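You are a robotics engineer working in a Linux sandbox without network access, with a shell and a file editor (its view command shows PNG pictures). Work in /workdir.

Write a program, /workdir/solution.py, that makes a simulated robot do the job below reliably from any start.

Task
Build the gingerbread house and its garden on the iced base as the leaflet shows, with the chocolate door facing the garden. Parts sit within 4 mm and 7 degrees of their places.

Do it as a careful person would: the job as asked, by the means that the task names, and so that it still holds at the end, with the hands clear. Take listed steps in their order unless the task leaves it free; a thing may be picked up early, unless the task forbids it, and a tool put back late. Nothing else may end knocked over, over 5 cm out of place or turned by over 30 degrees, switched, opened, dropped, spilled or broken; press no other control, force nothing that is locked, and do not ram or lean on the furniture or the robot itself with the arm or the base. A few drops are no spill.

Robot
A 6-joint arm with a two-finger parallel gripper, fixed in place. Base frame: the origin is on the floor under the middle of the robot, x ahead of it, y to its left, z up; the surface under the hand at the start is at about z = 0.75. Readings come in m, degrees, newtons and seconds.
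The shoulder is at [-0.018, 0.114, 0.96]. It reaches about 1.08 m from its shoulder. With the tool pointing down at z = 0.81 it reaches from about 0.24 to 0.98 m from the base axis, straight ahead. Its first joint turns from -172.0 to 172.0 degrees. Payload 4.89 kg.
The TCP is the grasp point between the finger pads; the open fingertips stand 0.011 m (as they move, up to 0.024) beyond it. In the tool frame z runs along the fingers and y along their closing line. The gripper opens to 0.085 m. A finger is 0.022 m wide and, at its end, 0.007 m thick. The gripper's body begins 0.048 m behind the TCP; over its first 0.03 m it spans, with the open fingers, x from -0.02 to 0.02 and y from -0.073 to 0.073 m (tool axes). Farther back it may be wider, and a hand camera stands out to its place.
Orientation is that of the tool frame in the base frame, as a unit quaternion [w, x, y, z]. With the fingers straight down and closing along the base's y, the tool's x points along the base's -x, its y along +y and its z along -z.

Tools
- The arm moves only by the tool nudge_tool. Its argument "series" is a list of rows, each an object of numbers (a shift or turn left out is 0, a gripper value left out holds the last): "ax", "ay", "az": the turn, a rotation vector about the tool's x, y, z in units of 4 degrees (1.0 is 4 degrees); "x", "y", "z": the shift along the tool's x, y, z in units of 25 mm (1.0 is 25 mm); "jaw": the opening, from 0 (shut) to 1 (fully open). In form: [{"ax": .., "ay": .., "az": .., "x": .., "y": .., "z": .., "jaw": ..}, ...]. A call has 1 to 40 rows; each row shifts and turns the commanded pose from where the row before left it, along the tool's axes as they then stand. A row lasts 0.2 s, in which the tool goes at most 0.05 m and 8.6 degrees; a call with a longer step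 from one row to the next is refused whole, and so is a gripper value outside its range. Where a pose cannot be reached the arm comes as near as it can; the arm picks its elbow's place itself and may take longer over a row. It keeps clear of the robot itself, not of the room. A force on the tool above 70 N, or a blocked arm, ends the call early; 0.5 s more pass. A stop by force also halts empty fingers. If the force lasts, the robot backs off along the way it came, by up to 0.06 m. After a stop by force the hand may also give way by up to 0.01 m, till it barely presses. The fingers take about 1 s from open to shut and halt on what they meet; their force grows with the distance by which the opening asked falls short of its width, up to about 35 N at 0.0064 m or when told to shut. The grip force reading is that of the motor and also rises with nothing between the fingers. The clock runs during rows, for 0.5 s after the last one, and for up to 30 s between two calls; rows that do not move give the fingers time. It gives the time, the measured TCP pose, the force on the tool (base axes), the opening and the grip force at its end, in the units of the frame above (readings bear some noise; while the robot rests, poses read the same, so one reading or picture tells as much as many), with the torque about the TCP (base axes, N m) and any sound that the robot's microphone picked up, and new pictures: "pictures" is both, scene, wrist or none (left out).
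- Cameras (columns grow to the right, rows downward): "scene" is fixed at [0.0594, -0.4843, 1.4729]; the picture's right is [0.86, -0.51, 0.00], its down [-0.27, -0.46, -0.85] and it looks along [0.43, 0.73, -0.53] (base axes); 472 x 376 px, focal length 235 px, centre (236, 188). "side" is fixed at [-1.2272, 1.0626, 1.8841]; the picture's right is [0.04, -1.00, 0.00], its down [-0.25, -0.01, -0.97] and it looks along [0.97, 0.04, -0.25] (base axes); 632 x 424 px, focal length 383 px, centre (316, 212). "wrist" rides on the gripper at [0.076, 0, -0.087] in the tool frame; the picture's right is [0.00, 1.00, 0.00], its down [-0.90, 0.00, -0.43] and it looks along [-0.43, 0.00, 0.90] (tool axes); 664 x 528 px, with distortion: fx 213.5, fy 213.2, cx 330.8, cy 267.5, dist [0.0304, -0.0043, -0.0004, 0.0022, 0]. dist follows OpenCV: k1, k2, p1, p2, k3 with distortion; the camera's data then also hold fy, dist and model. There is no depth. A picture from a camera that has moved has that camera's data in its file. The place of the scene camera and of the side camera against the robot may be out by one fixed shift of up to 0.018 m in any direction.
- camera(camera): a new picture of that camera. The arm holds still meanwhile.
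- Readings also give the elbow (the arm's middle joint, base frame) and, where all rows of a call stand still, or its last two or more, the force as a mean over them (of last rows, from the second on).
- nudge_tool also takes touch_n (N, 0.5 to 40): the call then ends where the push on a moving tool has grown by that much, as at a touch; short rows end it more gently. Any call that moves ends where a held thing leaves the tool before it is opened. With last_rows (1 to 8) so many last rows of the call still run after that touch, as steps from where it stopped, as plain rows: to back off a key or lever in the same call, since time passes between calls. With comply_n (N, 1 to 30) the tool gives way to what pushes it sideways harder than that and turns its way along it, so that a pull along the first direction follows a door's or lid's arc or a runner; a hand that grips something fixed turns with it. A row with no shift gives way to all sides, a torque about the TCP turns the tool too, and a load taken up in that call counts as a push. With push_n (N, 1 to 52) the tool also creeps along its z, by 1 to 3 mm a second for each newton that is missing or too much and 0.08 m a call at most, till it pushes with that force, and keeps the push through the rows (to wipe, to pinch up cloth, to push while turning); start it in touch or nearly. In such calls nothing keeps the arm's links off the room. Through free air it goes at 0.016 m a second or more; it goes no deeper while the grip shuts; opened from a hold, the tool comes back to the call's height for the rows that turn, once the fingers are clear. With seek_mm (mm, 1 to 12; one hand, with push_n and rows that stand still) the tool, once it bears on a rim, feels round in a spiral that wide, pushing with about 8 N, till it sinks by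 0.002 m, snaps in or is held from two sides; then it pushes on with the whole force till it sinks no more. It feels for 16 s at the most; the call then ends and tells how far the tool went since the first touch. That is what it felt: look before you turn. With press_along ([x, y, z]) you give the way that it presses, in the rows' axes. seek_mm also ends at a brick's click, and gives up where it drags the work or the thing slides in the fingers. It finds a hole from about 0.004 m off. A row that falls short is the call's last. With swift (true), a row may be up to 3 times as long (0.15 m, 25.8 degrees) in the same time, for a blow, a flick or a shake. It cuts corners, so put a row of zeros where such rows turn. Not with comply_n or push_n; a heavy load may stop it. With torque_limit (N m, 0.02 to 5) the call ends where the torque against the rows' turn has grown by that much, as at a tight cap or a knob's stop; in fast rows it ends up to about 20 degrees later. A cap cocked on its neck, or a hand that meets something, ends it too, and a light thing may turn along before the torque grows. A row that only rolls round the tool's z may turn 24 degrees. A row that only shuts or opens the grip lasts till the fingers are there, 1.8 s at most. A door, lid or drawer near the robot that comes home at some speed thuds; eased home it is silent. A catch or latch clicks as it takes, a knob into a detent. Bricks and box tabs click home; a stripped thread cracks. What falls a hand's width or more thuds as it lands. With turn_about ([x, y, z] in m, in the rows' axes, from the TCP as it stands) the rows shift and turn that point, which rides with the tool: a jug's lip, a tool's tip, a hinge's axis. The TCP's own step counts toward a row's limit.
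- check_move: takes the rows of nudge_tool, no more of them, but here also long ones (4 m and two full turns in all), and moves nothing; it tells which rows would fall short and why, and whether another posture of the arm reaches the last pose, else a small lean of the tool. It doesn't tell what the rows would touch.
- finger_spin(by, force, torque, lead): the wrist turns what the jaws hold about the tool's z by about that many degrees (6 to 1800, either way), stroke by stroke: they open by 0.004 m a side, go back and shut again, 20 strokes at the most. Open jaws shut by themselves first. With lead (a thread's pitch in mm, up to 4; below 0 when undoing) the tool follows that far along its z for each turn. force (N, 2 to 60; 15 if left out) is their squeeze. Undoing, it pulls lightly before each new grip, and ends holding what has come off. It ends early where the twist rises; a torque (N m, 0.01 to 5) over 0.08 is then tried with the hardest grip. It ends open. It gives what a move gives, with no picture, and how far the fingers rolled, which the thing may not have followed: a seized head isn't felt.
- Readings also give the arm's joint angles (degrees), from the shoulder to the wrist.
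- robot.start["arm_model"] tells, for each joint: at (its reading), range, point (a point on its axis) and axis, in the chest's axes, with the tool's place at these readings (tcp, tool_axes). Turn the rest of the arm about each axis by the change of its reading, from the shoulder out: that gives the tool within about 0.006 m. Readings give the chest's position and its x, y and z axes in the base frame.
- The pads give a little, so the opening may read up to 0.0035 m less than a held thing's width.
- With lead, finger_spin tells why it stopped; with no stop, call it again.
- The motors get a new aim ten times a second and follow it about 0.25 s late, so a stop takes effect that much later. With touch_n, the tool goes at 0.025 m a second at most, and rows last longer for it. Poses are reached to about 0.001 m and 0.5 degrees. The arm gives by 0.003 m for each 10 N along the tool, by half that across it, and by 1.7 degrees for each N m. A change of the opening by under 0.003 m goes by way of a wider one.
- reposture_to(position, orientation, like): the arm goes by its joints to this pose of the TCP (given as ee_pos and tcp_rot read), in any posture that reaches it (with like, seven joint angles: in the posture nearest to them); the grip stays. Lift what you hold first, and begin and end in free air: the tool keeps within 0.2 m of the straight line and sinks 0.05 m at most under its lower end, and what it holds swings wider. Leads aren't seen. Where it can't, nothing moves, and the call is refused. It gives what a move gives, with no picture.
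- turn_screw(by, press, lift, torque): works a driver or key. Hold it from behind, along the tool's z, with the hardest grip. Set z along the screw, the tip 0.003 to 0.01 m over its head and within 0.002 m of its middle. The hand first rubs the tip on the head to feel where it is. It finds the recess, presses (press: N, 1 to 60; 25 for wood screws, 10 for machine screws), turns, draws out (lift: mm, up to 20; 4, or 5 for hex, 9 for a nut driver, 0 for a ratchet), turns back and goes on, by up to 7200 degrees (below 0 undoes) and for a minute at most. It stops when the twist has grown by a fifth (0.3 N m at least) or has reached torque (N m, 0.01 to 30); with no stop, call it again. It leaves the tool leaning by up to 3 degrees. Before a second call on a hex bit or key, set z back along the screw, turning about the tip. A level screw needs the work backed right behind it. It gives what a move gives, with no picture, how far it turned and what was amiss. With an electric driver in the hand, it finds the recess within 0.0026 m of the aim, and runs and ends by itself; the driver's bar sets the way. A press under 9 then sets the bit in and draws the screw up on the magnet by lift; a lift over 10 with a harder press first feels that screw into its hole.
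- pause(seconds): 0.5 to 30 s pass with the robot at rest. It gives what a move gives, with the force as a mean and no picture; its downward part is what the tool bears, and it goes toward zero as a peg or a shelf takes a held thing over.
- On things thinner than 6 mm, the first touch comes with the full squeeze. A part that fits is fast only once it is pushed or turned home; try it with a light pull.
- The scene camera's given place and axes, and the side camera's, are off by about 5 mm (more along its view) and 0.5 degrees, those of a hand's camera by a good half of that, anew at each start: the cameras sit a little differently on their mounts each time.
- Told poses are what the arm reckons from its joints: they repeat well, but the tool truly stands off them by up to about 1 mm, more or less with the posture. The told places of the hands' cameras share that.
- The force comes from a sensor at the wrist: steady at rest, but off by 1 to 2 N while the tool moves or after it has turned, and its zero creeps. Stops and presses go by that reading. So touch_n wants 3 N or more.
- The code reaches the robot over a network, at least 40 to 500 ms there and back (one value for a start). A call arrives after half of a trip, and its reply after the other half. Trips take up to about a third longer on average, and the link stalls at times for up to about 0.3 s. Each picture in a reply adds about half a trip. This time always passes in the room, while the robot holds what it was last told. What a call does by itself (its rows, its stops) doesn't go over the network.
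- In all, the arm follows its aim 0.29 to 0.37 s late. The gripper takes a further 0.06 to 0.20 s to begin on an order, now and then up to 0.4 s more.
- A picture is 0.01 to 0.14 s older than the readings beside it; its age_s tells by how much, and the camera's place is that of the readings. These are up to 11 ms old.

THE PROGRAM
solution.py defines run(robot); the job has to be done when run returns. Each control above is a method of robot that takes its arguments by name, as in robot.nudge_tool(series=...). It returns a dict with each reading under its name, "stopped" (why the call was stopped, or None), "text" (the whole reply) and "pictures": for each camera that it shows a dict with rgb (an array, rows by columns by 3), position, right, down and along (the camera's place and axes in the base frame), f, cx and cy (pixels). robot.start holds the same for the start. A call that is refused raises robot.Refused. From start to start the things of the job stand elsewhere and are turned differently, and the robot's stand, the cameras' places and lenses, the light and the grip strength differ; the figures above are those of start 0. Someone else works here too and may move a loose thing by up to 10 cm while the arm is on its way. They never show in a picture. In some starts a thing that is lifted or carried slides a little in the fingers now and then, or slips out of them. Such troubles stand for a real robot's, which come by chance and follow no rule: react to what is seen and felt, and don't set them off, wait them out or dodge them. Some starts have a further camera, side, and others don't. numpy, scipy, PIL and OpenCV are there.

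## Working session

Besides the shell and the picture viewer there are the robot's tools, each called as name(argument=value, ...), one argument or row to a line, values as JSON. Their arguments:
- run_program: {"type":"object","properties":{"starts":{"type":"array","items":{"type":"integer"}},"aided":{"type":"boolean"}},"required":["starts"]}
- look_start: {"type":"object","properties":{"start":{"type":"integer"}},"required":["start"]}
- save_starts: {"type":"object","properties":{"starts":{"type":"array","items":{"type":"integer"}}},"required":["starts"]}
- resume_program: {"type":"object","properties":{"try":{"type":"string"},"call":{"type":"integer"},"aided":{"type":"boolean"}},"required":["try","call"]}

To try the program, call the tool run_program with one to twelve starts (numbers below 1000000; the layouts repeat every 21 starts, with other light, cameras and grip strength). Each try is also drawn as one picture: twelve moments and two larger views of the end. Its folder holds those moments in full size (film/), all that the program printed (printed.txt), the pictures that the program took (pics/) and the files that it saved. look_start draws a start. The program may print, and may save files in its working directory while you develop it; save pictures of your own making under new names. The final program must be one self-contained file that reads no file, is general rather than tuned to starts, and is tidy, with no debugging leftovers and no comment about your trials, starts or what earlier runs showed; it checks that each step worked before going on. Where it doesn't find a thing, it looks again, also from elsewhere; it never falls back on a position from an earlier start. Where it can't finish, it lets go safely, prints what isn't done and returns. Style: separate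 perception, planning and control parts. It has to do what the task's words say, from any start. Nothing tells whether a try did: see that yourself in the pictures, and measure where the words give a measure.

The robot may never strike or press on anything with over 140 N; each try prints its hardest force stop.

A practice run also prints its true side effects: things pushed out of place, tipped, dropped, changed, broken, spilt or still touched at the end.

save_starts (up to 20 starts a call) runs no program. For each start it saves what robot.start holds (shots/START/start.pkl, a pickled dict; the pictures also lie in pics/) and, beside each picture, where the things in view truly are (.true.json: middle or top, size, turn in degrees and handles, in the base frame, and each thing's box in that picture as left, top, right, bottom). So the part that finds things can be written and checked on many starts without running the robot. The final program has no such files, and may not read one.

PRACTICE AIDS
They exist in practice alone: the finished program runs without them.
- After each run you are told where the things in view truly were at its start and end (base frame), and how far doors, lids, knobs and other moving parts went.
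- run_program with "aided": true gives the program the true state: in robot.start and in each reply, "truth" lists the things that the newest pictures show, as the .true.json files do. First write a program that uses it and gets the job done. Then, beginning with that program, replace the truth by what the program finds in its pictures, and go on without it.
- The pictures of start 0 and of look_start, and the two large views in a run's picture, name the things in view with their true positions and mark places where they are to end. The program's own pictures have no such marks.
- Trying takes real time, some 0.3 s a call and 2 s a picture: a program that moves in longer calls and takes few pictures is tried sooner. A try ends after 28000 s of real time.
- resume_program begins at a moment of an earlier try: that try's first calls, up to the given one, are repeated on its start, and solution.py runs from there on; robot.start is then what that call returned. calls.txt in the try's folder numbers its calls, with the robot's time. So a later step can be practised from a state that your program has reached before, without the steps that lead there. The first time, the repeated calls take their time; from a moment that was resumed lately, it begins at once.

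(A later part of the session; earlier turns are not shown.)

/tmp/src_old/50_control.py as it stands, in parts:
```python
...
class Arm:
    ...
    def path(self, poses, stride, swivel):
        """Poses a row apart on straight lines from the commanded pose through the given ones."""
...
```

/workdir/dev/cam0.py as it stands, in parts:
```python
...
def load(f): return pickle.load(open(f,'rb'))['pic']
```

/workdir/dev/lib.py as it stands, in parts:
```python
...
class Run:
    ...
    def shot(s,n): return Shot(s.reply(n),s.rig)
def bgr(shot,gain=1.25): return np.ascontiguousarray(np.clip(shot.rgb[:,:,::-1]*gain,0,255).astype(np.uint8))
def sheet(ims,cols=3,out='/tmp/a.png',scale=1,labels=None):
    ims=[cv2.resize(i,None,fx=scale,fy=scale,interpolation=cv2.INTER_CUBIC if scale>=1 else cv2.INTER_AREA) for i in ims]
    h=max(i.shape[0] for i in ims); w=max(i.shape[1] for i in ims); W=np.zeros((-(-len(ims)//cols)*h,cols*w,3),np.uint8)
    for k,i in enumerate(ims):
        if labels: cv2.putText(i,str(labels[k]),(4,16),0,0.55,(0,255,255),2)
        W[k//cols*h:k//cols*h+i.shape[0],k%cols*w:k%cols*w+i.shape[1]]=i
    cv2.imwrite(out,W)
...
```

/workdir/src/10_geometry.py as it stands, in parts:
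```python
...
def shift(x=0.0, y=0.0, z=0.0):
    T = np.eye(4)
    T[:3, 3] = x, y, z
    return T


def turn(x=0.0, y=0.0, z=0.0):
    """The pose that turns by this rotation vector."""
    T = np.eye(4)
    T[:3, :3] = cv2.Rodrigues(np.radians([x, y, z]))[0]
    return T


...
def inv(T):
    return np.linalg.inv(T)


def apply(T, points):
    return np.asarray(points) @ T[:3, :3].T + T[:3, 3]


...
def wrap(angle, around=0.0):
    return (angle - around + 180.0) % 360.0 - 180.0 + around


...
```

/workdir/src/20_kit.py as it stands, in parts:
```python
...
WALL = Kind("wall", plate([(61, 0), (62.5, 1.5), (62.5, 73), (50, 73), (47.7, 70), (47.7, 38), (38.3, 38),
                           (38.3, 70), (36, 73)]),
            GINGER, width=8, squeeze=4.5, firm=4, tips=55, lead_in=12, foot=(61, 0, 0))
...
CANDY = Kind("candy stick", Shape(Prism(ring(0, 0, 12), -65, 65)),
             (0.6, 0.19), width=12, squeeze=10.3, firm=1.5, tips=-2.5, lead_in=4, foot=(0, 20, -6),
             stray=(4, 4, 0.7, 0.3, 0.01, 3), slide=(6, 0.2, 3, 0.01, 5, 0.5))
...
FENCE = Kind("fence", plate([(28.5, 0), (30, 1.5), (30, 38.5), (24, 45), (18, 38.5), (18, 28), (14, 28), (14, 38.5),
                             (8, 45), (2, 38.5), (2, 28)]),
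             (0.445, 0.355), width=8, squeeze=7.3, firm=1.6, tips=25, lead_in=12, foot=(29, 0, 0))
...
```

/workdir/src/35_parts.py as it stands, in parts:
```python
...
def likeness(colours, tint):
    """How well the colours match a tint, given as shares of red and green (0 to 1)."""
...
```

```bash
cd /workdir; cat src/40_planning.py src/50_control.py
```

```text
# ======================================================================================== planning

class Trouble(Exception):
    """A step did not work."""


class Broken(Trouble):
    """A part is past saving."""


class Kinematics:
    """The arm's joints, from the model in the first reading.  Poses are in the robot's frame."""

    def __init__(self, start):
        model = start["arm_model"]
        real = np.any(model["axis"], axis=1)
        self.points = np.add(model["point"], start["chest position"])[real]
        self.axes, self.rest, self.limits = (np.array(model[key])[real] for key in ("axis", "at", "range"))
        self.tool = reading_pose(start)

    def forward(self, angles):
        """The tool's pose, and each joint's point and axis."""
        T, joints = np.eye(4), []
        for point, axis, change in zip(self.points, self.axes, angles - self.rest):
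            joints.append((apply(T, point), T[:3, :3] @ axis))
            T = T @ shift(*point) @ turn(*axis * change) @ shift(*-point)
        return T @ self.tool, *np.swapaxes(joints, 0, 1)

    def inverse(self, pose, reserve=0.0):
        """The joint angles for a pose, or None if they do not keep `reserve` away from their limits."""
        angles = self.rest.copy()
        for _ in range(40):
            tool, points, axes = self.forward(angles)
            error = np.r_[pose[:3, 3] - tool[:3, 3], np.radians(rotvec(pose @ inv(tool)))]
            if np.linalg.norm(error) < 1e-6:
                angles[-1] = wrap(angles[-1])
                return angles if (np.abs(angles - self.limits.mean(1)) < np.ptp(self.limits, 1) / 2 - reserve).all() else None
            jacobian = np.c_[np.cross(axes, tool[:3, 3] - points), axes].T
            change = np.degrees(np.linalg.lstsq(jacobian, error, rcond=1e-3)[0])
            angles += change / max(1.0, np.abs(change).max() / 25)
            angles[2] = max(angles[2], 1.0)      # the elbow stays bent the same way
        return None

    def glide(self, start, end, stride, swivel):
        """Poses on the way to `end`: the TCP goes straight, and the tool turns as the joints would turn it."""
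        a, b = self.inverse(start, -5), self.inverse(end, -5)
        if a is None or b is None:
            raise Trouble("the arm does not reach there")
        turned = lambda count: [self.forward(angles)[0] for angles in np.linspace(a, b, count + 1)]
        rate = 8 * max(apart(p, q)[1] for p, q in pairwise(turned(8)))
        poses = turned(int(max(apart(start, end)[0] / stride, rate / swivel)) + 1)
        for pose, point in zip(poses, np.linspace(start[:3, 3], end[:3, 3], len(poses))):
            pose[:3, 3] = point
        return poses[1:-1] + [end]


def raised(pose, height):
    return shift(z=max(0.0, height - pose[2, 3])) @ pose


def heading_of(tool):
    return bearing(-(inv(swing([0, 0, -1], tool[:3, 2])) @ tool)[:3, 0])


def grasps(kind, pose):
    """Tool poses that grip a part, each with a cost."""
    height = kind.tips * MM + fingertip(kind.width * MM)
    if kind is not POP:
        for along, heading in grid((0, -15, 15, -30, 30) if kind is CANDY else [0], (0, 180) if kind in PLATES else (90, 270)):
            tool = pose @ hand(0, along * MM, height, heading)
            yield tool, abs(along) / 8 + abs(wrap(heading_of(tool) - 80)) / 90
        return
    stick = -pose[:3, 2]
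    lying = stick[2] > -0.9
    headings = np.arange(0, 360, 12 if lying else 36) + bearing(stick)
    for heading, lean, aside, shallow in [*grid(headings, (-36, -44, -52), [3], [0])] * int(lying) + [*grid(headings, [0], (0, -7, 7), (0, 3.5))]:
        tool = hand(*pose[:3, 3], heading, lean) @ shift(aside * MM, 0, -height - shallow * MM)
        across, along = np.abs(stick @ tool[:3, 1]), angle_between(stick, tool[:3, 2])
        cost = 4 * across + abs(wrap(heading - 90)) / 180
        if lean and along < 48 and across < 0.4:
            yield tool, cost + abs(along - 38) / 10
        elif not lean and across < 0.9:
            yield tool, cost + abs(aside) / 2 + shallow + 12 * lying


class Planner:
    """Chooses grasps, seats and routes that keep the hand clear of the things, given as (shape, pose)."""

    MARGINS = 12, 7, 4, 2, 1           # in millimetres, which are also the cells of the reliefs
    RISKS = {12: 0, 7: 0, 4: 4, 2: 11, 1: 16}
    CORNER, SIZE = np.array([-700, -600]), np.array([1400, 1200])

    def __init__(self, kinematics, kit, things):
        self.kinematics, self.kit, self.things = kinematics, kit, things
        floor, heights = (np.full(self.SIZE, level, np.float32) for level in (TABLE, -1.0))
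        x, y = self.cells(BOARD_OUTLINE.vertices)
        floor[x.min() - 2:x.max() + 2, y.min() - 2:y.max() + 2] = BOARD
        for shape, pose in [*things, (OUT_OF_BOUNDS, np.eye(4))]:
            points = apply(pose, shape.skin)
            np.maximum.at(heights, self.cells(points), points[:, 2])
        disc = lambda radius: cv2.getStructuringElement(cv2.MORPH_ELLIPSE, (2 * radius + 1,) * 2)
        self.reliefs = {margin: np.maximum(floor + 1.2 * MM, cv2.dilate(heights, disc(margin)) + margin * MM / 2)
                        for margin in self.MARGINS}

    def cells(self, points):
        return tuple(np.clip(np.round(points[:, :2] / MM).astype(int) - self.CORNER, 0, self.SIZE - 1).T)

    def body(self, tool, opening, reserve=0.0):
        """Points on the hand and the wrist; None if the pose is out of reach."""
        angles = self.kinematics.inverse(self.kit @ tool, reserve)
        if angles is None:
            return None
        joints = self.kinematics.forward(angles)[1]
        if np.linalg.norm((joints[3] - joints[0])[:2]) < BODY_RADIUS + min(reserve, 0) * 0.01:
            return None
        joints = [*apply(inv(self.kit), joints[3:5]), apply(tool, [0, 0, -WRIST_LENGTH])]
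        return np.vstack([apply(tool, gripper(opening).skin), apply(tool, CAMERA_BODY.skin),
                          *(joint + WRIST_JOINT for joint in joints)])

    def overlap(self, points, margin):
        """How far the points would have to rise to be clear by the margin."""
        return (self.reliefs[margin][self.cells(points)] - points[:, 2]).max()

    def clearance(self, points):
        return next((margin for margin in self.MARGINS if self.overlap(points, margin) <= 0), 0)

    def room(self, tool, opening):
        """The margin in millimetres that the hand has there and on its way up; -1 if that is out of reach."""
        points = self.body(tool, opening, 7)
        if points is None or self.kinematics.inverse(self.kit @ shift(z=0.06) @ tool, 4) is None:
            return -1
        return self.clearance(points)

    def viewpoint(self, view):
        """The view, drawn toward the middle of the arm's range till the arm can take it."""
        outward = unit((self.kit @ view)[:3, 3] * [1, 1, 0])
        inward = self.kit[:3, :3].T @ outward * np.sign(0.6 - (self.kit @ view)[:3, 3] @ outward)
        views = (shift(*inward * 0.02 * k) @ view for k in range(12))
        return next((view for view in views if self.room(view, 0.04) >= 7), view)

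    def route(self, start, end, opening, load):
        """Waypoints that lead over everything, no higher than needed; `load` are held points in the tool frame."""
        height = -np.inf
        for tool in [self.kit @ start, *self.kinematics.glide(self.kit @ start, self.kit @ end, 15 * MM, 7)]:
            tool = inv(self.kit) @ tool
            points = self.body(tool, opening, -10)
            if points is None:
                raise Trouble("the way is out of reach")
            height = max(height, tool[2, 3] + self.overlap(np.vstack([points, apply(tool, load)]), 12) + 6 * MM)
        if height > 0.4:
            raise Trouble("the way is blocked")
        return [raised(start, height)] * int(height > start[2, 3]) + [raised(end, height)] * int(height > end[2, 3]) + [end]

    def grasp(self, kind, pose):
        """The best grasp of a part and the opening to come with; None if there is no room."""
        stick = [(Shape(POP.shape.solids[1]), pose)] * (kind is POP)
        planner = Planner(self.kinematics, self.kit, self.things + stick) if stick else self
        best, least = None, np.inf
        for tool, cost in sorted(grasps(kind, pose), key=lambda choice: choice[1]):
            for play, tightness in ((12, 0), (7, 2.5), (5, 5)):
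                if cost + tightness < least:
                    opening = (kind.width + play) * MM
                    total = cost + tightness + self.RISKS.get(planner.room(tool, opening), np.inf)
                    if total < least:
                        best, least = (tool, opening), total
        return best

    def seat(self, kind, seats, held):
        """The seat that leaves the hand most room and lets the camera see the base."""
        def merit(seat):
            tool = seat @ inv(held)
            room = self.room(tool, kind.release)
            view = np.cos(np.radians(heading_of(tool) - bearing([0, 0.06, 0] - seat[:3, 3])))
            return -np.inf if room < 0 else room + 3 * view

        best = max(seats, key=merit)
        if merit(best) == -np.inf:
            raise Trouble("its place is out of reach")
        return best

    def resting_place(self, pose, held):
        """Where to lay a pop down so that it can be taken again for standing it up."""
        for x, y, way in grid((-0.2, -0.28, 0.17), (-0.11, -0.06), (90, 45, 135, 0, 180)):
            place = shift(x, y, BOARD + BALL_RADIUS) @ turn(z=way - bearing(-pose[:3, 2])) @ shift(*-pose[:3, 3]) @ pose
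            place = place @ swing([0, 0, -1], place[:3, :3].T @ apply(turn(z=way) @ turn(y=10), [1, 0, 0]))
            if (self.clearance(apply(shift(z=3 * MM) @ place, POP.shape.skin)) >= 12
                    and self.room(shift(z=2 * MM) @ place @ inv(held), POP.release) >= 7):
                grasp = self.grasp(POP, place)
                if grasp and stands_up(inv(grasp[0]) @ place):
                    return place
        raise Trouble("there is no room to turn it")


def stands_up(held):
    """Whether a pop, held like this, can be stood up with the hand clear of the base."""
    return angle_between(-held[:3, 2], [0, 0, 1]) < 52


# ========================================================================================= control

FULL_OPENING = 0.085


class Arm:
    """Moves the tool through poses in the kit frame and keeps the newest readings."""

    def __init__(self, robot):
        self.robot, self.reply, self.rig = robot, robot.start, Rig()
        self.kinematics = Kinematics(robot.start)
        self.commanded = reading_pose(robot.start)
        self.lost = False                # whether a held thing was reported to have left the fingers

    @property
    def pose(self):
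        return inv(self.rig.kit) @ reading_pose(self.reply)

    @property
    def opening(self):
        return self.reply["width"]

    def shot(self):
        if "wrist" not in (self.reply.get("pictures") or {}):
            self.reply = {**self.reply, **self.robot.camera(camera="wrist")}
        return Shot(self.reply, self.rig)

    def nudge(self, rows, **options):
        self.reply = self.robot.nudge_tool(series=rows, **options)
        self.lost |= "left the tool" in (self.reply["stopped"] or "")
        if self.reply["stopped"]:
            self.commanded = reading_pose(self.reply)
        return not self.reply["stopped"]

    def move(self, *poses, stride=0.04, swivel=7.0, opening=None, look=False, **options):
        """Goes through the poses, at most `stride` and `swivel` to a row; tells whether nothing stopped it."""
        path = [self.commanded]
        for pose in poses:
            path += self.kinematics.glide(path[-1], self.rig.kit @ pose, stride, swivel)
        steps = [inv(a) @ b for a, b in pairwise(path + path[-1:] * 2)]
        rows = [dict(zip(("x", "y", "z", "ax", "ay", "az"), map(float, np.r_[d[:3, 3] / 0.025, rotvec(d) / 4])))
                for d in steps]
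        if opening is not None:
            rows[0]["jaw"] = float(opening / FULL_OPENING)
        for first in range(0, len(rows), 40):
            if look and first + 40 >= len(rows):
                options["pictures"] = "wrist"
            if not self.nudge(rows[first:first + 40], **options):
                return False
        reached = reading_pose(self.reply)
        if apart(path[0], path[-1])[0] > 10 * MM:
            path[-1] = path[-1] @ turn(*rotvec(inv(path[-1]) @ reached) / 3)
        self.commanded = shift(*reached[:3, 3] - path[-1][:3, 3]) @ path[-1]
        return apart(path[-1], reached)[0] < 6 * MM

    def align(self, pose, points, way):
        """Comes to the pose along `way` again and again, till the points (tool frame) stand a hair from their aims.

        The arm moves in steps of about a millimetre, so each coming ends a little differently."""
        aim = pose
        for count in range(14):
            self.move(shift(*-2 * MM * way) @ aim, aim)
            errors = apply(self.pose, points) - apply(pose, points)
            if np.linalg.norm(np.cross(errors, way), axis=1).max() < (0.33 + 0.025 * count) * MM:
                break
            aim = shift(*self.pose[:3, 3] - pose[:3, 3] - errors.mean(0)) @ pose
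        note("   align", count, errors.mean(0) * 1000, np.linalg.norm(np.cross(errors, way), axis=1).max() * 1000)

    def advance(self, offset, **options):
        """Shifts the tool from where it is."""
        return self.move(shift(*offset) @ inv(self.rig.kit) @ self.commanded, **options)

    def grip(self, *openings):
        self.nudge([{"jaw": float(opening / FULL_OPENING)} for opening in openings])

    def squeeze(self, kind):
        """Closes on a part till it is held well; tells whether it is.

        The fingers end up to a millimetre off what is asked.  Asking for less could crush a frail part, so
        they open a little and close again instead."""
        for count in range(20):
            self.grip(*[(kind.width + 5 + count * 2.3 % 3) * MM] * (count > 0), kind.squeeze * MM)
            if "crash" in self.reply["text"]:
                raise Broken("it broke")
            if self.opening < (kind.width + 0.15) * MM and self.reply["gripper_force"] >= kind.firm * min(1, 1.4 - count / 20):
                self.lost = False
                return True
        return False
```

```bash
cd /workdir; cat src/60_job.py src/90_debug.py; cat dev/build.sh dev/sum.sh; cat dev/lib.py
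```

```text
# ============================================================================================= job

HOVER = shift(z=45 * MM)
NUDGES = [(0, 0), (0.6, 0), (-0.6, 0), (0, 0.5), (0, -0.5), (1.2, 0), (-1.2, 0)]


class Job:
    def __init__(self, robot):
        self.arm, self.parts = Arm(robot), leaflet()
        self.carried, self.held = None, None     # the part in the hand, and its pose in the tool frame

    def things(self, *but):
        return [(FIXTURES, np.eye(4))] + [(part.kind.shape, part.pose) for part in self.parts
                                          if part.pose is not None and part not in (self.carried, *but)]

    def planner(self, *but):
        return Planner(self.arm.kinematics, self.arm.rig.kit, self.things(*but))

    def travel(self, goal, opening=None, look=True):
        """Goes over everything to the goal and takes a picture there."""
        load = apply(self.held, self.carried.kind.shape.skin) if self.carried else np.zeros((0, 3))
        width = round(max(self.arm.opening, opening or 0), 3)
        route = self.planner().route(self.arm.pose, goal, width, load)
        if not self.arm.move(*route, stride=0.03 if self.carried else 0.04, opening=opening, look=look):
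            raise Trouble("the arm was stopped on its way")
        return self.arm.shot() if look else None

    def look(self, view):
        return self.travel(self.planner().viewpoint(view), 0.04)

    # ------------------------------------------------------------------------------------- survey

    def find_base(self):
        """Finds the iced base and calibrates the camera on it."""
        arm = self.arm
        sweep = [hand(*apply(turn(z=way), [reach, 0, BASE_HEIGHT + 0.3]), way, 15)
                 for reach in (0.48, 0.38) for way in (25, -15, 60)]
        for view in [None, *sweep]:
            if view is not None:
                arm.move(inv(arm.rig.kit) @ view, look=True)
            base, score = spot_base(arm.shot())
            note("spot", score)
            if score < 0.65:
                continue
            arm.rig.kit = arm.rig.kit @ base
            arm.move(raised(hand(0, 0.02, 0, 90, -15), arm.pose[2, 3]), hand(0, 0.02, 0.2, 90, -15), look=True)
            base, score = spot_base(arm.shot())
            note("spot", score)
            if score < 0.75:
                continue
            arm.rig.kit = arm.rig.kit @ base
            shots = []
            for close in (hand(0.05, -0.01, 0.11, 0, -10), hand(0, 0.04, 0.08, 90, -20), hand(0, -0.02, 0.12, 90, 20),
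                          hand(-0.05, -0.01, 0.11, 180, -10)):
                arm.move(close, look=True)
                shots.append(arm.shot())
            rig, share = calibrate(shots, arm.rig)
            note("calibrate", six(rig.kit), six(inv(CAMERA_MOUNT) @ rig.mount), rig.gain, share)
            if share > 0.7:
                arm.rig = rig
                return
            arm.move(hand(0, 0, 0.3, 90))
        raise Trouble("the iced base was not found")

    def find_pops(self):
        """Looks over the board for the pops whose places are unknown."""
        pops = [part for part in self.parts if part.kind is POP]
        for x, y in ((0.2, -0.11), (0.17, 0.08), (0.02, -0.15), (-0.22, -0.11), (-0.22, 0.08), (0.32, -0.13)):
            missing = [part for part in pops if part.pose is None]
            if not missing:
                return
            shot = self.look(hand(x, y, 0.14, 90))
            for middle in find_balls(shot):
                known = [part.pose[:3, 3] for part in pops if part.pose is not None]
                if missing and -0.05 < middle[2] < 0.07 and all(np.linalg.norm(middle - p) > 0.03 for p in known):
                    pose, support = self.view_pop(middle, [shot], missing[0])
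                    if support > 0.5:
                        missing.pop(0).pose = pose

    def view_pop(self, middle, shots, part):
        """Looks at a ball closely from two sides."""
        x, y = np.clip(middle[:2], [-0.4, -0.26], [0.3, 0.08])
        shots = shots + [self.look(hand(x + side * 0.045, y + 0.04, 0.09, 90, -10)) for side in (-1, 1)]
        pose, support = locate_pop(shots, middle, self.things(part))
        note("pop", middle * 1000, None if pose is None else (pose[:3, 3] * 1000, -pose[:3, 2]), support)
        return pose, support

    def find_door(self):
        """Tells the door gable from the plain one, so that it goes to the garden's side with its door outward."""
        gables = [part for part in self.parts if part.kind is GABLE]
        for back in (0.0, 0.03):
            for gable, half in [(gable, half) for half in (180, 0) for gable in gables]:
                pose = gable.pose @ turn(z=half)
                front = min((0, 180), key=lambda way: abs(wrap(bearing(pose[:3, 0]) + way - 90)))
                view = pose @ shift(y=-0.07) @ turn(z=front) @ hand(-0.035 - back, 0, 0.135, 0, 35)
                strength = door_strength(self.look(view), pose, self.things(gable))
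                note("door", strength)
                if strength > 0.5:
                    gable.pose = pose
                    if gable is not gables[0]:
                        gables[0].pose, gables[1].pose = gables[1].pose, gables[0].pose
                    gables[0].seats = gables[0].seats[:1]
                    return
        raise Trouble("the door was not found")

    def search(self, part):
        raise Broken("it was not found")

    # ------------------------------------------------------------------------------------ one part

    def approach(self, part):
        """Hovers over the part till it is seen right under the hand; gives the grasp."""
        kind = part.kind
        for _ in range(4):
            plan = self.planner(part).grasp(kind, part.pose)
            if plan is None:
                raise Trouble("there is no room to grip it")
            grasp, opening = plan
            shot = self.travel(HOVER @ grasp, opening)
            pose, support = fit([shot], kind, part.pose, kind.stray, self.things(part))
            note("fit", kind.name, six(pose), six(inv(part.pose) @ pose), support, "opening", opening)
            if support < 0.55:
                self.search(part)
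                continue
            distance, angle = apart(pose, part.pose)
            grasp, part.pose = pose @ inv(part.pose) @ grasp, pose
            if distance < 4 * MM and angle < 6:
                return grasp
        raise Trouble("it does not keep still")

    def pick(self, part):
        arm, kind = self.arm, part.kind
        grasp = self.approach(part)
        arm.move(shift(z=38 * MM) @ grasp)
        arm.move(grasp, stride=0.005, touch_n=4)
        if apart(arm.pose, grasp)[0] > 3 * MM or not arm.squeeze(kind):
            arm.move(HOVER @ grasp, stride=0.015, opening=kind.release)
            raise Trouble("the fingers did not get hold of it")
        self.carried, self.held, self.slid = part, inv(grasp) @ part.pose, False
        self.held[::2, 3] -= (inv(grasp) @ arm.pose)[::2, 3]
        self.tracing = kind.shape if kind is POP else trace_held(arm.shot(), kind, self.held)
        arm.move(shift(z=15 * MM) @ grasp, stride=0.005, look=True)
        self.feel()

    def feel(self):
        """Checks that the carried part is still in the fingers, and follows it where it has slid."""
        arm, kind = self.arm, self.carried.kind
        held, support = follow_held(arm.shot(), kind, self.tracing, self.held, self.things())
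        if arm.lost or support < 0.35:
            raise Trouble("it slipped in the fingers")
        self.held, self.slid = held, self.slid or held is not self.held

    def place(self, part):
        """Sets the carried part into its place, feeling about for it if it does not go in at once."""
        arm, kind = self.arm, part.kind
        seat = self.planner().seat(kind, part.seats, self.held)
        way = -seat[:3, 2]
        above = seat @ shift(z=(kind.lead_in + 5) * MM)
        self.travel(shift(z=15 * MM) @ above @ inv(self.held), look=False)
        for x, y in NUDGES:
            arm.move(above @ inv(self.held), stride=0.01, look=True)
            self.feel()
            if self.slid and kind in PLATES:
                raise Trouble("it slid in the fingers")
            shot = arm.shot()
            base, count = register(shot, things=[*self.things()[1:], (kind.shape, shot.tool @ self.held)])
            note("   register", six(base), count)
            aim = base @ seat @ shift(x * MM, y * MM, (kind.lead_in + 2.5) * MM)
            arm.align(aim @ inv(self.held), apply(self.held, kind.feet), way)
            arm.advance(way * (kind.lead_in + 2.2) * MM, stride=0.0015 if kind.lead_in < 20 else 0.003, touch_n=5, look=True)
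            self.feel()
            pose = inv(base) @ arm.pose @ self.held
            errors = apply(inv(seat) @ pose, kind.feet) - kind.feet
            note("   seated", six(inv(seat) @ pose), errors.ravel() * 1000)
            if errors[:, 2].max() < 2.5 * MM and np.abs(errors).max() < 3 * MM:
                return self.let_go(seat)
        raise Trouble("it does not go into its place")

    def let_go(self, pose):
        part, self.carried = self.carried, None
        part.pose = pose
        self.arm.grip(part.kind.release)
        self.arm.move(self.arm.pose @ shift(z=-0.045), stride=0.012, look=True)

    def set_down(self, pose):
        """Lowers the carried part gently till it rests at this pose, and lets go."""
        self.travel(shift(z=0.02) @ pose @ inv(self.held), look=False)
        self.arm.align(shift(z=0.014) @ pose @ inv(self.held), apply(self.held, self.carried.kind.feet), np.array([0, 0, -1]))
        self.arm.advance([0, 0, -0.014], stride=0.002, touch_n=3)
        self.let_go(pose)

    def inspect(self, part, shot):
        """Whether the shot shows the part in its place."""
        kind = part.kind
        slack = np.array([0.7, 0.7, 0.7, *([2, 2, 0.01] if kind is POP else [0.7] * 3)])
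        for scale in (1, 3):
            pose, support = fit([shot], kind, part.pose, scale * slack, self.things(part))
            distance, angle = apart(pose @ shift(*kind.shape.skin.mean(0)), part.pose @ shift(*kind.shape.skin.mean(0)))
            note("   inspect", six(inv(part.pose) @ pose), distance * 1000, support)
            if support > 0.6:
                if distance < 3.5 * MM and angle < 6:
                    return True
                part.pose = pose
                break
        return False

    def install(self, part):
        for attempt in range(8):
            try:
                self.pick(part)
                if part.kind is POP and not stands_up(self.held):
                    self.set_down(self.planner().resting_place(self.arm.pose @ self.held, self.held))
                    part.pose = self.view_pop(part.pose[:3, 3], [], part)[0]
                    continue
                self.place(part)
                if self.inspect(part, self.arm.shot()):
                    part.seated = True
                    return
            except Broken:
                raise
            except Trouble as trouble:
                note("trouble:", trouble)
                if self.carried:
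                    self.arm.advance([0, 0, 0.02], stride=0.005)
                    self.set_down(part.pose)
        raise Trouble("it would not go into its place")

    def build(self):
        self.find_base()
        self.find_pops()
        for index, part in enumerate(self.parts):
            note("=====", part.kind.name)
            if index == 2:
                self.find_door()
            try:
                self.install(part)
            except Trouble as trouble:
                note("FAILED", trouble)
                self.carried = None
        self.look(hand(0, -0.1, 0.17, 90, 10))


def run(robot):
    job = Job(robot)
    try:
        job.build()
    except Trouble as trouble:
        note("TROUBLE", trouble)
        print("Not done:", trouble)


# ---- debug wrapper
import pickle as _pk, time as _tm, traceback as _tb, sys as _sys
np.set_printoptions(precision=2, suppress=True, floatmode='fixed', sign=' ', linewidth=200)
_LOG = open("log.txt", "w")
def note(*a):
    print(*[round(float(x), 3) if isinstance(x, float) else x for x in a], file=_LOG, flush=True)
def six(T): return np.r_[T[:3, 3] * 1000, rotvec(T)]
class _Spy:
    def __init__(s, robot):
        s._r = robot; s.start = robot.start; s.Refused = robot.Refused; s.calls = []; s.n = 0; s.job = None
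    def __getattr__(s, name):
        f = getattr(s._r, name)
        def g(**k):
            o = f(**k); s.n += 1
            if 'ee_pos' not in o: o = {**s.job.arm.reply, **o}
            d = {a: b for a, b in o.items() if a != 'pictures'}
            d['pictures'] = {c: {a: b for a, b in p.items() if a != 'rgb'} for c, p in (o.get('pictures') or {}).items()}
            for c, p in d['pictures'].items(): p['sum'] = int(np.asarray(o['pictures'][c]['rgb'], np.int64).sum())
            d['call'] = name; d['args'] = k; d['n'] = s.n
            j = s.job; rig = j.arm.rig
            d['kit'] = rig.kit; d['mount'] = rig.mount; d['gain'] = rig.gain
            d['parts'] = [p.pose for p in j.parts]; d['held'] = j.held; d['carried'] = j.parts.index(j.carried) if j.carried else None
            T = inv(rig.kit) @ reading_pose(o); where = f"{T[:3,3]*1000} h{heading_of(T):.0f} l{angle_between(T[:3,2],[0,0,-1]):.0f}"
            s.calls.append(d)
            extra = [l[:110] for l in o['text'].split('\n') if l.split(':')[0] not in ('time','ee_pos','tcp_rot','wrist_force','wrist_torque','width','gripper_force','joint angles','elbow','chest position','chest axes','pictures','mean force') and not l.startswith(('joints allow','truth'))]
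            if name != 'check_move':
                note(f"  #{s.n} t{o.get('time')} {name[:1]}{len(k.get('series',[])) or ''} {where} F{o.get('wrist_force')} w{o.get('width')} g{o.get('gripper_force')}", 'PIC' if d['pictures'] else '', *[f'{a}={b}' for a, b in k.items() if a not in ('series','pictures','camera')], *extra)
            return o
        return g
_run = run
_init = Job.__init__
def _init2(self, robot):
    robot.job = self; _init(self, robot)
Job.__init__ = _init2
def run(robot):
    spy = _Spy(robot); t = _tm.time()
    try: _run(spy)
    except Exception:
        note(_tb.format_exc()); raise
    finally:
        _pk.dump(spy.calls, open('calls.pkl', 'wb')); note('real time', _tm.time() - t, 'cpu', _tm.process_time(), _sys.version)
#!/bin/bash
# build.sh            debug build;  build.sh final;  build.sh exp FILE (FILE redefines run)
cd /workdir/src
if [ "$1" = final ]; then cat [1-8]*.py | grep -v '^ *note(' > ../solution.py
elif [ "$1" = exp ]; then cat [1-8]*.py $2 9*.py > ../solution.py
else cat [1-9]*.py > ../solution.py; fi
python3 -m py_compile ../solution.py
#!/bin/bash
# summary of logs: sum.sh RUN [START]
for d in /workdir/runs/$(printf %03d $1)_start${2:-*}; do echo "## $d"; grep -v '^  #' $d/log.txt | cut -c1-${W:-150}; done
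import glob,pickle,json,os,sys,time
for _f in sorted(glob.glob('/workdir/src/[0-9]*.py')):
    if not _f.endswith('debug.py'): exec(compile(open(_f).read(),_f,'exec'))
np.set_printoptions(precision=2,suppress=True,floatmode='fixed',sign=' ',linewidth=180)
def six(T): return np.r_[T[:3,3]*1000,rotvec(T)]
def note(*a): print(*a)
def rundir(k,s='*'): return k if isinstance(k,str) else sorted(glob.glob('/workdir/runs/%03d_start%s'%(k,s)))[0]
class Run:
    def __init__(s,k,start='*'):
        s.dir=rundir(k,start); s.calls={c['n']:c for c in pickle.load(open(s.dir+'/calls.pkl','rb'))}
        s.files=sorted(glob.glob(s.dir+'/pics/*_wrist.png')); s.pics=[n for n,c in s.calls.items() if 'wrist' in c['pictures']]
        s.map=dict(zip(s.pics[::-1],s.files[::-1]))
        s.rig=Rig(s.last['kit'],s.last['mount'],s.last.get('gain',np.ones(3)*1.1))
    def reply(s,n):
        c=dict(s.calls[n]); rgb=cv2.imread(s.map[n])[:,:,::-1]
        assert int(rgb.astype(np.int64).sum())==c['pictures']['wrist']['sum']
        c['pictures']={'wrist':dict(c['pictures']['wrist'],rgb=rgb)}; return c
    @property
    def last(s): return s.calls[max(s.calls)]
    @property
    def kit(s): return s.rig.kit
    def shot(s,n): return Shot(s.reply(n),s.rig)
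def bgr(shot,gain=1.25): return np.ascontiguousarray(np.clip(shot.rgb[:,:,::-1]*gain,0,255).astype(np.uint8))
def sheet(ims,cols=3,out='/tmp/a.png',scale=1,labels=None):
    ims=[cv2.resize(i,None,fx=scale,fy=scale,interpolation=cv2.INTER_CUBIC if scale>=1 else cv2.INTER_AREA) for i in ims]
    h=max(i.shape[0] for i in ims); w=max(i.shape[1] for i in ims); W=np.zeros((-(-len(ims)//cols)*h,cols*w,3),np.uint8)
    for k,i in enumerate(ims):
        if labels: cv2.putText(i,str(labels[k]),(4,16),0,0.55,(0,255,255),2)
        W[k//cols*h:k//cols*h+i.shape[0],k%cols*w:k%cols*w+i.shape[1]]=i
    cv2.imwrite(out,W)
def show(r,ns,cols=4,scale=0.75,box=(0,0,664,440),out='/tmp/a.png'):
    r=r if isinstance(r,Run) else Run(r); sheet([bgr(r.shot(n))[box[1]:box[3],box[0]:box[2]] for n in ns],cols,out,scale,ns)
def overlay(shot,things,box=None,scale=3,others=(),gain=1.4):
    box=box or (0,0,664,528); im=cv2.resize(bgr(shot,gain)[box[1]:box[3],box[0]:box[2]],None,fx=scale,fy=scale,interpolation=cv2.INTER_CUBIC)
    for shape,at in things:
        P,_,N,rim=shape.contours(apply(inv(at),shot.eye)); seen=shot.sees(apply(at,P+N*0.0003),list(things)+list(others))
        if seen.any():
            for u,k in zip((shot.project(apply(at,P[seen]))-box[:2]+0.5)*scale-0.5,rim[seen]): cv2.circle(im,tuple(np.round(u).astype(int)),1,(255,255,0) if k else (0,255,255),-1)
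    return im
def rect(shot,at,xr,zr,res=0.00017,gain=1.6,y=0):
    import cam0
    class C:
        pic={'rgb':np.clip(shot.rgb,0,255).astype(np.uint8)}; proj=staticmethod(shot.project)
    return cam0.ortho(C,apply(at,[0,y,0]),at[:3,0],at[:3,2],xr,zr,res,gain)
def start_shot(k):
    d=pickle.load(open(f'/workdir/shots/{k}/start.pkl','rb')); return Shot(d,Rig())
def truth(r,n):
    out=[]
    for t in r.calls[n].get('truth',[]):
        out.append((t['name'],np.round(apply(inv(r.kit),t['centre'])*1000,1),round(wrap(t['yaw']+45)),t['tilt']))
    return out
NAMES=['wall','wall','gable','gable','roof','roof','candy','tree','tree','pop','pop','fence','fence']
MID={'wall':36.5,'gable':50.5,'roof':14,'candy':0,'tree':41,'pop':-19,'fence':22.5}
def true_held(r,n):
    """truth of carried part: centre in tool frame minus believed, tilt"""
    c=r.calls[n]; i=c['carried']
    if i is None or not c.get('truth'): return None
    tool=inv(r.kit)@reading_pose(c); mid=apply(tool@c['held'],[0,0,MID[NAMES[i]]*MM])
    ts=[(np.linalg.norm(apply(inv(r.kit),t['centre'])-mid),t) for t in c['truth'] if NAMES[i] in t['name'] and 'leaflet' not in t['name']]
    if not ts: return None
    t=min(ts,key=lambda x:x[0])[1]
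    return (apply(inv(tool),apply(inv(r.kit),t['centre']))-apply(inv(tool),mid))*1000,t['tilt'],round(wrap(t['yaw']+45))
def listing(k,st,a=0,b=9999,W=150,calls=True):
    r=Run(k,st); n=0
    for l in open(r.dir+'/log.txt'):
        l=l.rstrip()
        if l.startswith('  #'):
            n=int(l.split()[0][1:])
            if not a<=n<=b: continue
            th=true_held(r,n) if n in r.pics else None
            if calls or th is not None: print(l[:W].replace('  ',' ').replace('  ',' '),'' if th is None else 'TRUE %s tilt %s yaw %s'%(np.round(th[0],1),th[1],th[2]))
        elif a<=n<=b: print(l[:W].replace('  ',' '))
def span(k,st,name):
    r=Run(k,st); n=0; out=[]; cur=None
    for l in open(r.dir+'/log.txt'):
        if l.startswith('  #'): n=int(l.split()[0][1:])
        if l.startswith('====='):
            if cur: out.append((cur,n)); cur=None
            if name in l: cur=n+1
    if cur: out.append((cur,n))
    return out
def jumps(k,st,tol=1.5):
    """truth entries that appear at a new place while not carried"""
    r=Run(k,st); known=[]
    for n,c in r.calls.items():
        if not c.get('truth') or not c['pictures']: continue
        tool=(inv(r.kit)@reading_pose(c))[:3,3]*1000
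        for name,p,yaw,tilt in truth(r,n):
            if any(a==name and np.linalg.norm(p-q)<tol for a,q in known): continue
            new=sum(a==name for a,q in known)>=(2 if any(w in name for w in('wall','roof','tree','pop','fence')) else 1)
            if c['carried'] is not None and NAMES[c['carried']] in name and np.linalg.norm(p-tool)<70: continue
            known.append((name,p))
            if new or 'pop' in name: print(f'  #{n} t{c["time"]}',name,p,yaw,tilt)
KINDS=[p.kind for p in leaflet()]
def things_at(r,n,shot=None):
    c=r.calls[n]; out=[(KINDS[i].shape,p) for i,p in enumerate(c['parts']) if p is not None and i!=c['carried']]
    if c['carried'] is not None and shot is not None: out.append((KINDS[c['carried']].shape,shot.tool@c['held']))
    return out
def before(k,st,word):
    """call numbers of the pictures that precede log lines with this word"""
    r=Run(k,st); n=0; out=[]
    for l in open(r.dir+'/log.txt'):
        if l.startswith('  #'):
            if 'PIC' in l: n=int(l.split()[0][1:])
        elif word in l: out.append(n)
    return out
def kin_of(r):
    """Kinematics from the layout's saved start (same arm for all)"""
    d=pickle.load(open('/workdir/shots/0/start.pkl','rb')); return Kinematics(d)
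```

```bash
cd /workdir; ls; ls runs | tail -30; ls shots | head -50 | tr '\n' ' '; ls runs/020_start101; ls dev
```

```text
__pycache__
dev
pics
runs
shots
solution.py
src
start0
008_start0
009_start0
009_start17
009_start2
010_start0
011_start0
011_start1
011_start2
011_start3
012_start0
012_start1
013_start0
014_start0
015_start0
015_start1
016_start0
017_start0
018_start0
019_start2
019_start25
020_start100
020_start101
020_start102
020_start103
020_start104
020_start105
021_start2
021_start7
022_start10
022_start7
0 1 10 11 12 13 14 15 16 17 18 19 2 3 4 5 6 7 8 9 calls.pkl
calls.txt
film
film.png
log.txt
pics
printed.txt
solution.py
build.sh
cam0.py
ctl0.py
fitbase.py
lib.py
mont.py
sum.sh
```

View /workdir/start0/pics/000_wrist.png

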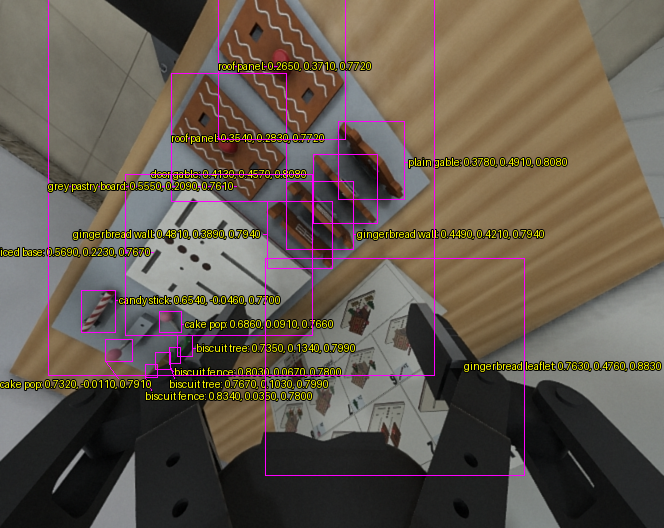

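View /workdir/start0/pics/000_scene.png

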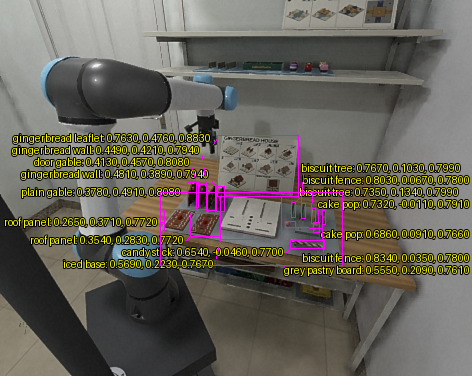

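```bash
cd /workdir/dev && cat > /tmp/t.py <<'E'
from lib import *
for k in range(21):
    fs=glob.glob(f'/workdir/shots/{k}/**/*.true.json',recursive=True)
    T={}
    for f in fs:
        d=json.load(open(f)); d=d['things'] if isinstance(d,dict) and 'things' in d else d
        for t in d: T[(t['name'],tuple(np.round(t['centre'],3)))]=t
    T=list(T.values())
    b=[t for t in T if t['name']=='iced base']
    if not b: print(k,'nobase'); continue
    K=shift(*b[0]['centre'][:2],0.776)@turn(z=-45)
    P=lambda t:np.round(apply(inv(K),t['centre'])*1000).astype(int)
    s=f"{k} yaw {b[0]['yaw']} "
    for nm in ('grey pastry board','candy stick','door gable','cake pop'):
        for t in T:
            if t['name']==nm: s+=f" {nm[:5]}{P(t)}"+(f"y{round(wrap(t['yaw']+45))}t{t['tilt']}" if nm=='cake pop' else '')
    print(s)
print(T[0])
E
python3 - < /tmp/t.py; grep -h -B1 -A0 'ZZZ' /dev/null; python3 - <<'E'
import sys; sys.path.insert(0,'/workdir/dev')
from lib import *
import collections
D=collections.defaultdict(list)
for st in range(100,106):
    r=Run(20,st)
    for n,c in r.calls.items():
        s=c['args'].get('series')
        if s and all(list(x)==['jaw'] for x in s):
            D[round(s[-1]['jaw']*85,1)].append((round(c['width']*1000,1),c['gripper_force']))
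for k in (4.5,7.3,10.3,19): print(k,sorted(D[k])[::max(1,len(D[k])//40)])
E
```

```text
0 yaw -45.0  grey [  0 -20 -15] candy[ 250 -130   -6] door [-276   55   32] cake [176 -11 -10]y-39t79 cake [281 -50  15]y-180t0
1 yaw -45.0  grey [  0 -20 -15] candy[ 250 -130   -6] door [-277   55   32] cake [  63 -179  -10]y-68t79 cake [146  80 -10]y179t79
2 yaw -45.0  grey [  0 -20 -15] candy[ 250 -130   -6] door [-276   54   32] cake [177 -33 -10]y117t79 cake [279 -50  15]y-180t0
3 nobase
4 yaw -45.0  grey [  0 -20 -15] candy[ 250 -130   -6] door [-276   56   32] cake [197 -75  -3]y-29t100 cake [ -11 -188  -15]y-36t89
5 nobase
6 nobase
7 yaw -45.0  grey [ -1 -21 -15] candy[ 250 -131   -6] door [-276   54   32] cake [214  -8 -10]y-108t79 cake [176 127 -10]y19t79
8 yaw -45.0  candy[ 250 -130   -6] door [-276   55   32] cake [ 192 -180  -12]y-167t74
9 yaw -45.0  grey [ -1 -21 -15] candy[ 249 -130   -6] door [-277   55   32] cake [163 120 -10]y-12t79 cake [ 126 -158  -10]y21t79
10 yaw -45.0  grey [  0 -20 -15] candy[ 250 -130   -6] door [-276   55   32] cake [197 -78 -10]y-84t79 cake [ 180 -162  -10]y86t79
11 nobase
12 yaw -45.0  grey [  0 -20 -15] candy[ 250 -130   -6] door [-276   55   32] cake [167 -98 -10]y-85t79 cake [  78 -192  -14]y-53t89
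13 yaw -45.0  grey [  0 -20 -15] candy[ 250 -130   -6] door [-276   54   32] cake [182 -49  -4]y-68t98 cake [211 -92 -10]y-87t79
14 yaw -45.0  grey [  0 -20 -15] candy[ 250 -130   -6] door [-276   54   32] cake [ -39 -169  -10]y-103t79 cake [ 156 -146  -10]y-105t79
15 nobase
16 nobase
17 yaw -45.0  grey [  0 -20 -15] candy[ 250 -130   -6] door [-276   55   32] cake [163 -63 -10]y157t79 cake [280 -49  15]y-180t0
18 nobase
19 yaw -45.0  grey [  0 -20 -15] candy[ 250 -130   -6] door [-277   55   32] cake [163 -78 -10]y-78t79 cake [ 172 -168  -10]y-129t79
20 nobase
4.5 [(6.7, 24.7), (7.2, 19.4), (7.2, 21.3), (7.3, 25.6), (7.5, 7.4), (7.5, 8.4), (7.5, 8.7), (7.5, 8.9), (7.6, 8.8), (7.6, 9.0), (7.6, 9.0), (7.6, 9.0), (7.6, 10.5), (7.6, 17.6), (7.6, 18.1), (7.6, 18.6), (7.6, 18.8), (7.6, 19.4), (7.6, 19.5), (7.6, 19.5), (7.6, 20.1), (7.6, 20.8), (7.6, 21.2), (7.7, 11.5), (7.7, 12.1), (7.7, 12.2), (7.7, 12.5)]
7.3 [(8.0, 0.0), (8.0, 0.0), (8.0, 0.0), (8.0, 0.0), (8.0, 0.1), (8.0, 0.1), (8.0, 0.1), (8.0, 0.1), (8.0, 0.1), (8.0, 0.1), (8.0, 0.2), (8.0, 0.2), (8.0, 0.2), (8.0, 0.3), (8.0, 0.4), (8.0, 0.5), (8.0, 0.9), (8.0, 1.1), (8.0, 1.2), (8.0, 1.4), (8.0, 1.8), (8.0, 2.4), (8.0, 3.1), (8.0, 3.3), (8.0, 3.7), (8.0, 4.0), (8.1, 0.0), (8.1, 0.0), (8.1, 0.0), (8.1, 0.0), (8.1, 0.1), (8.1, 0.1), (8.1, 0.1), (8.1, 0.2), (8.1, 0.2), (8.1, 0.4), (8.1, 0.7), (8.1, 0.8), (8.1, 1.1), (8.1, 1.7), (8.1, 3.5), (8.1, 4.4), (8.1, 4.5), (8.1, 5.1), (8.4, 0.1), (8.4, 0.1)]
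10.3 [(12.0, 2.8), (12.2, 2.7), (12.2, 2.9), (12.2, 3.0), (12.2, 3.1), (12.2, 3.2), (12.2, 3.2), (12.2, 3.3), (12.2, 3.3), (12.2, 3.4), (12.2, 3.4), (12.2, 3.5), (12.2, 3.6), (12.2, 3.7), (12.2, 3.7), (12.2, 3.9), (12.2, 4.1), (12.2, 4.6), (12.2, 5.1), (12.2, 8.9), (12.2, 9.1), (12.2, 9.2), (12.2, 9.2), (12.2, 9.4), (12.2, 9.4), (12.2, 9.5), (12.2, 9.5), (12.2, 9.6), (12.2, 9.7), (12.2, 9.7), (12.2, 9.8), (12.2, 9.8), (12.2, 9.9), (12.2, 10.0), (12.2, 10.1), (12.2, 10.2), (12.2, 10.2), (12.2, 10.3), (12.2, 10.4), (12.2, 10.5), (12.2, 10.6)]
19 [(21.6, 6.5), (21.6, 6.8), (21.6, 7.8), (21.6, 8.0), (21.6, 9.5), (21.7, 6.9), (21.7, 8.5), (21.7, 8.5), (21.7, 8.6), (22.0, 5.6), (22.0, 6.2), (22.0, 6.2), (22.0, 6.4), (22.0, 6.7), (22.0, 7.0), (22.0, 7.0), (22.0, 7.1), (22.0, 8.0), (22.1, 9.8), (22.1, 11.9)]Traceback (most recent call last):
  File "<stdin>", line 18, in <module>
IndexError: list index out of range
```

```bash
cd /workdir/dev && cat > /tmp/t.py <<'E'
from lib import *
ims=[]
for st in (101,103):
    r=Run(20,st); n=r.pics[-1]; s=r.shot(n)
    ims.append(bgr(s))
    for k in (WALL,FENCE,CANDY):
        l=likeness(cv2.GaussianBlur(s.rgb,(0,0),1),k.tint); ims.append(cv2.cvtColor((l*255).astype(np.uint8),cv2.COLOR_GRAY2BGR))
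sheet([i[:420] for i in ims],4,scale=0.7)
E
python3 - < /tmp/t.py
```

```text
(no output)
```

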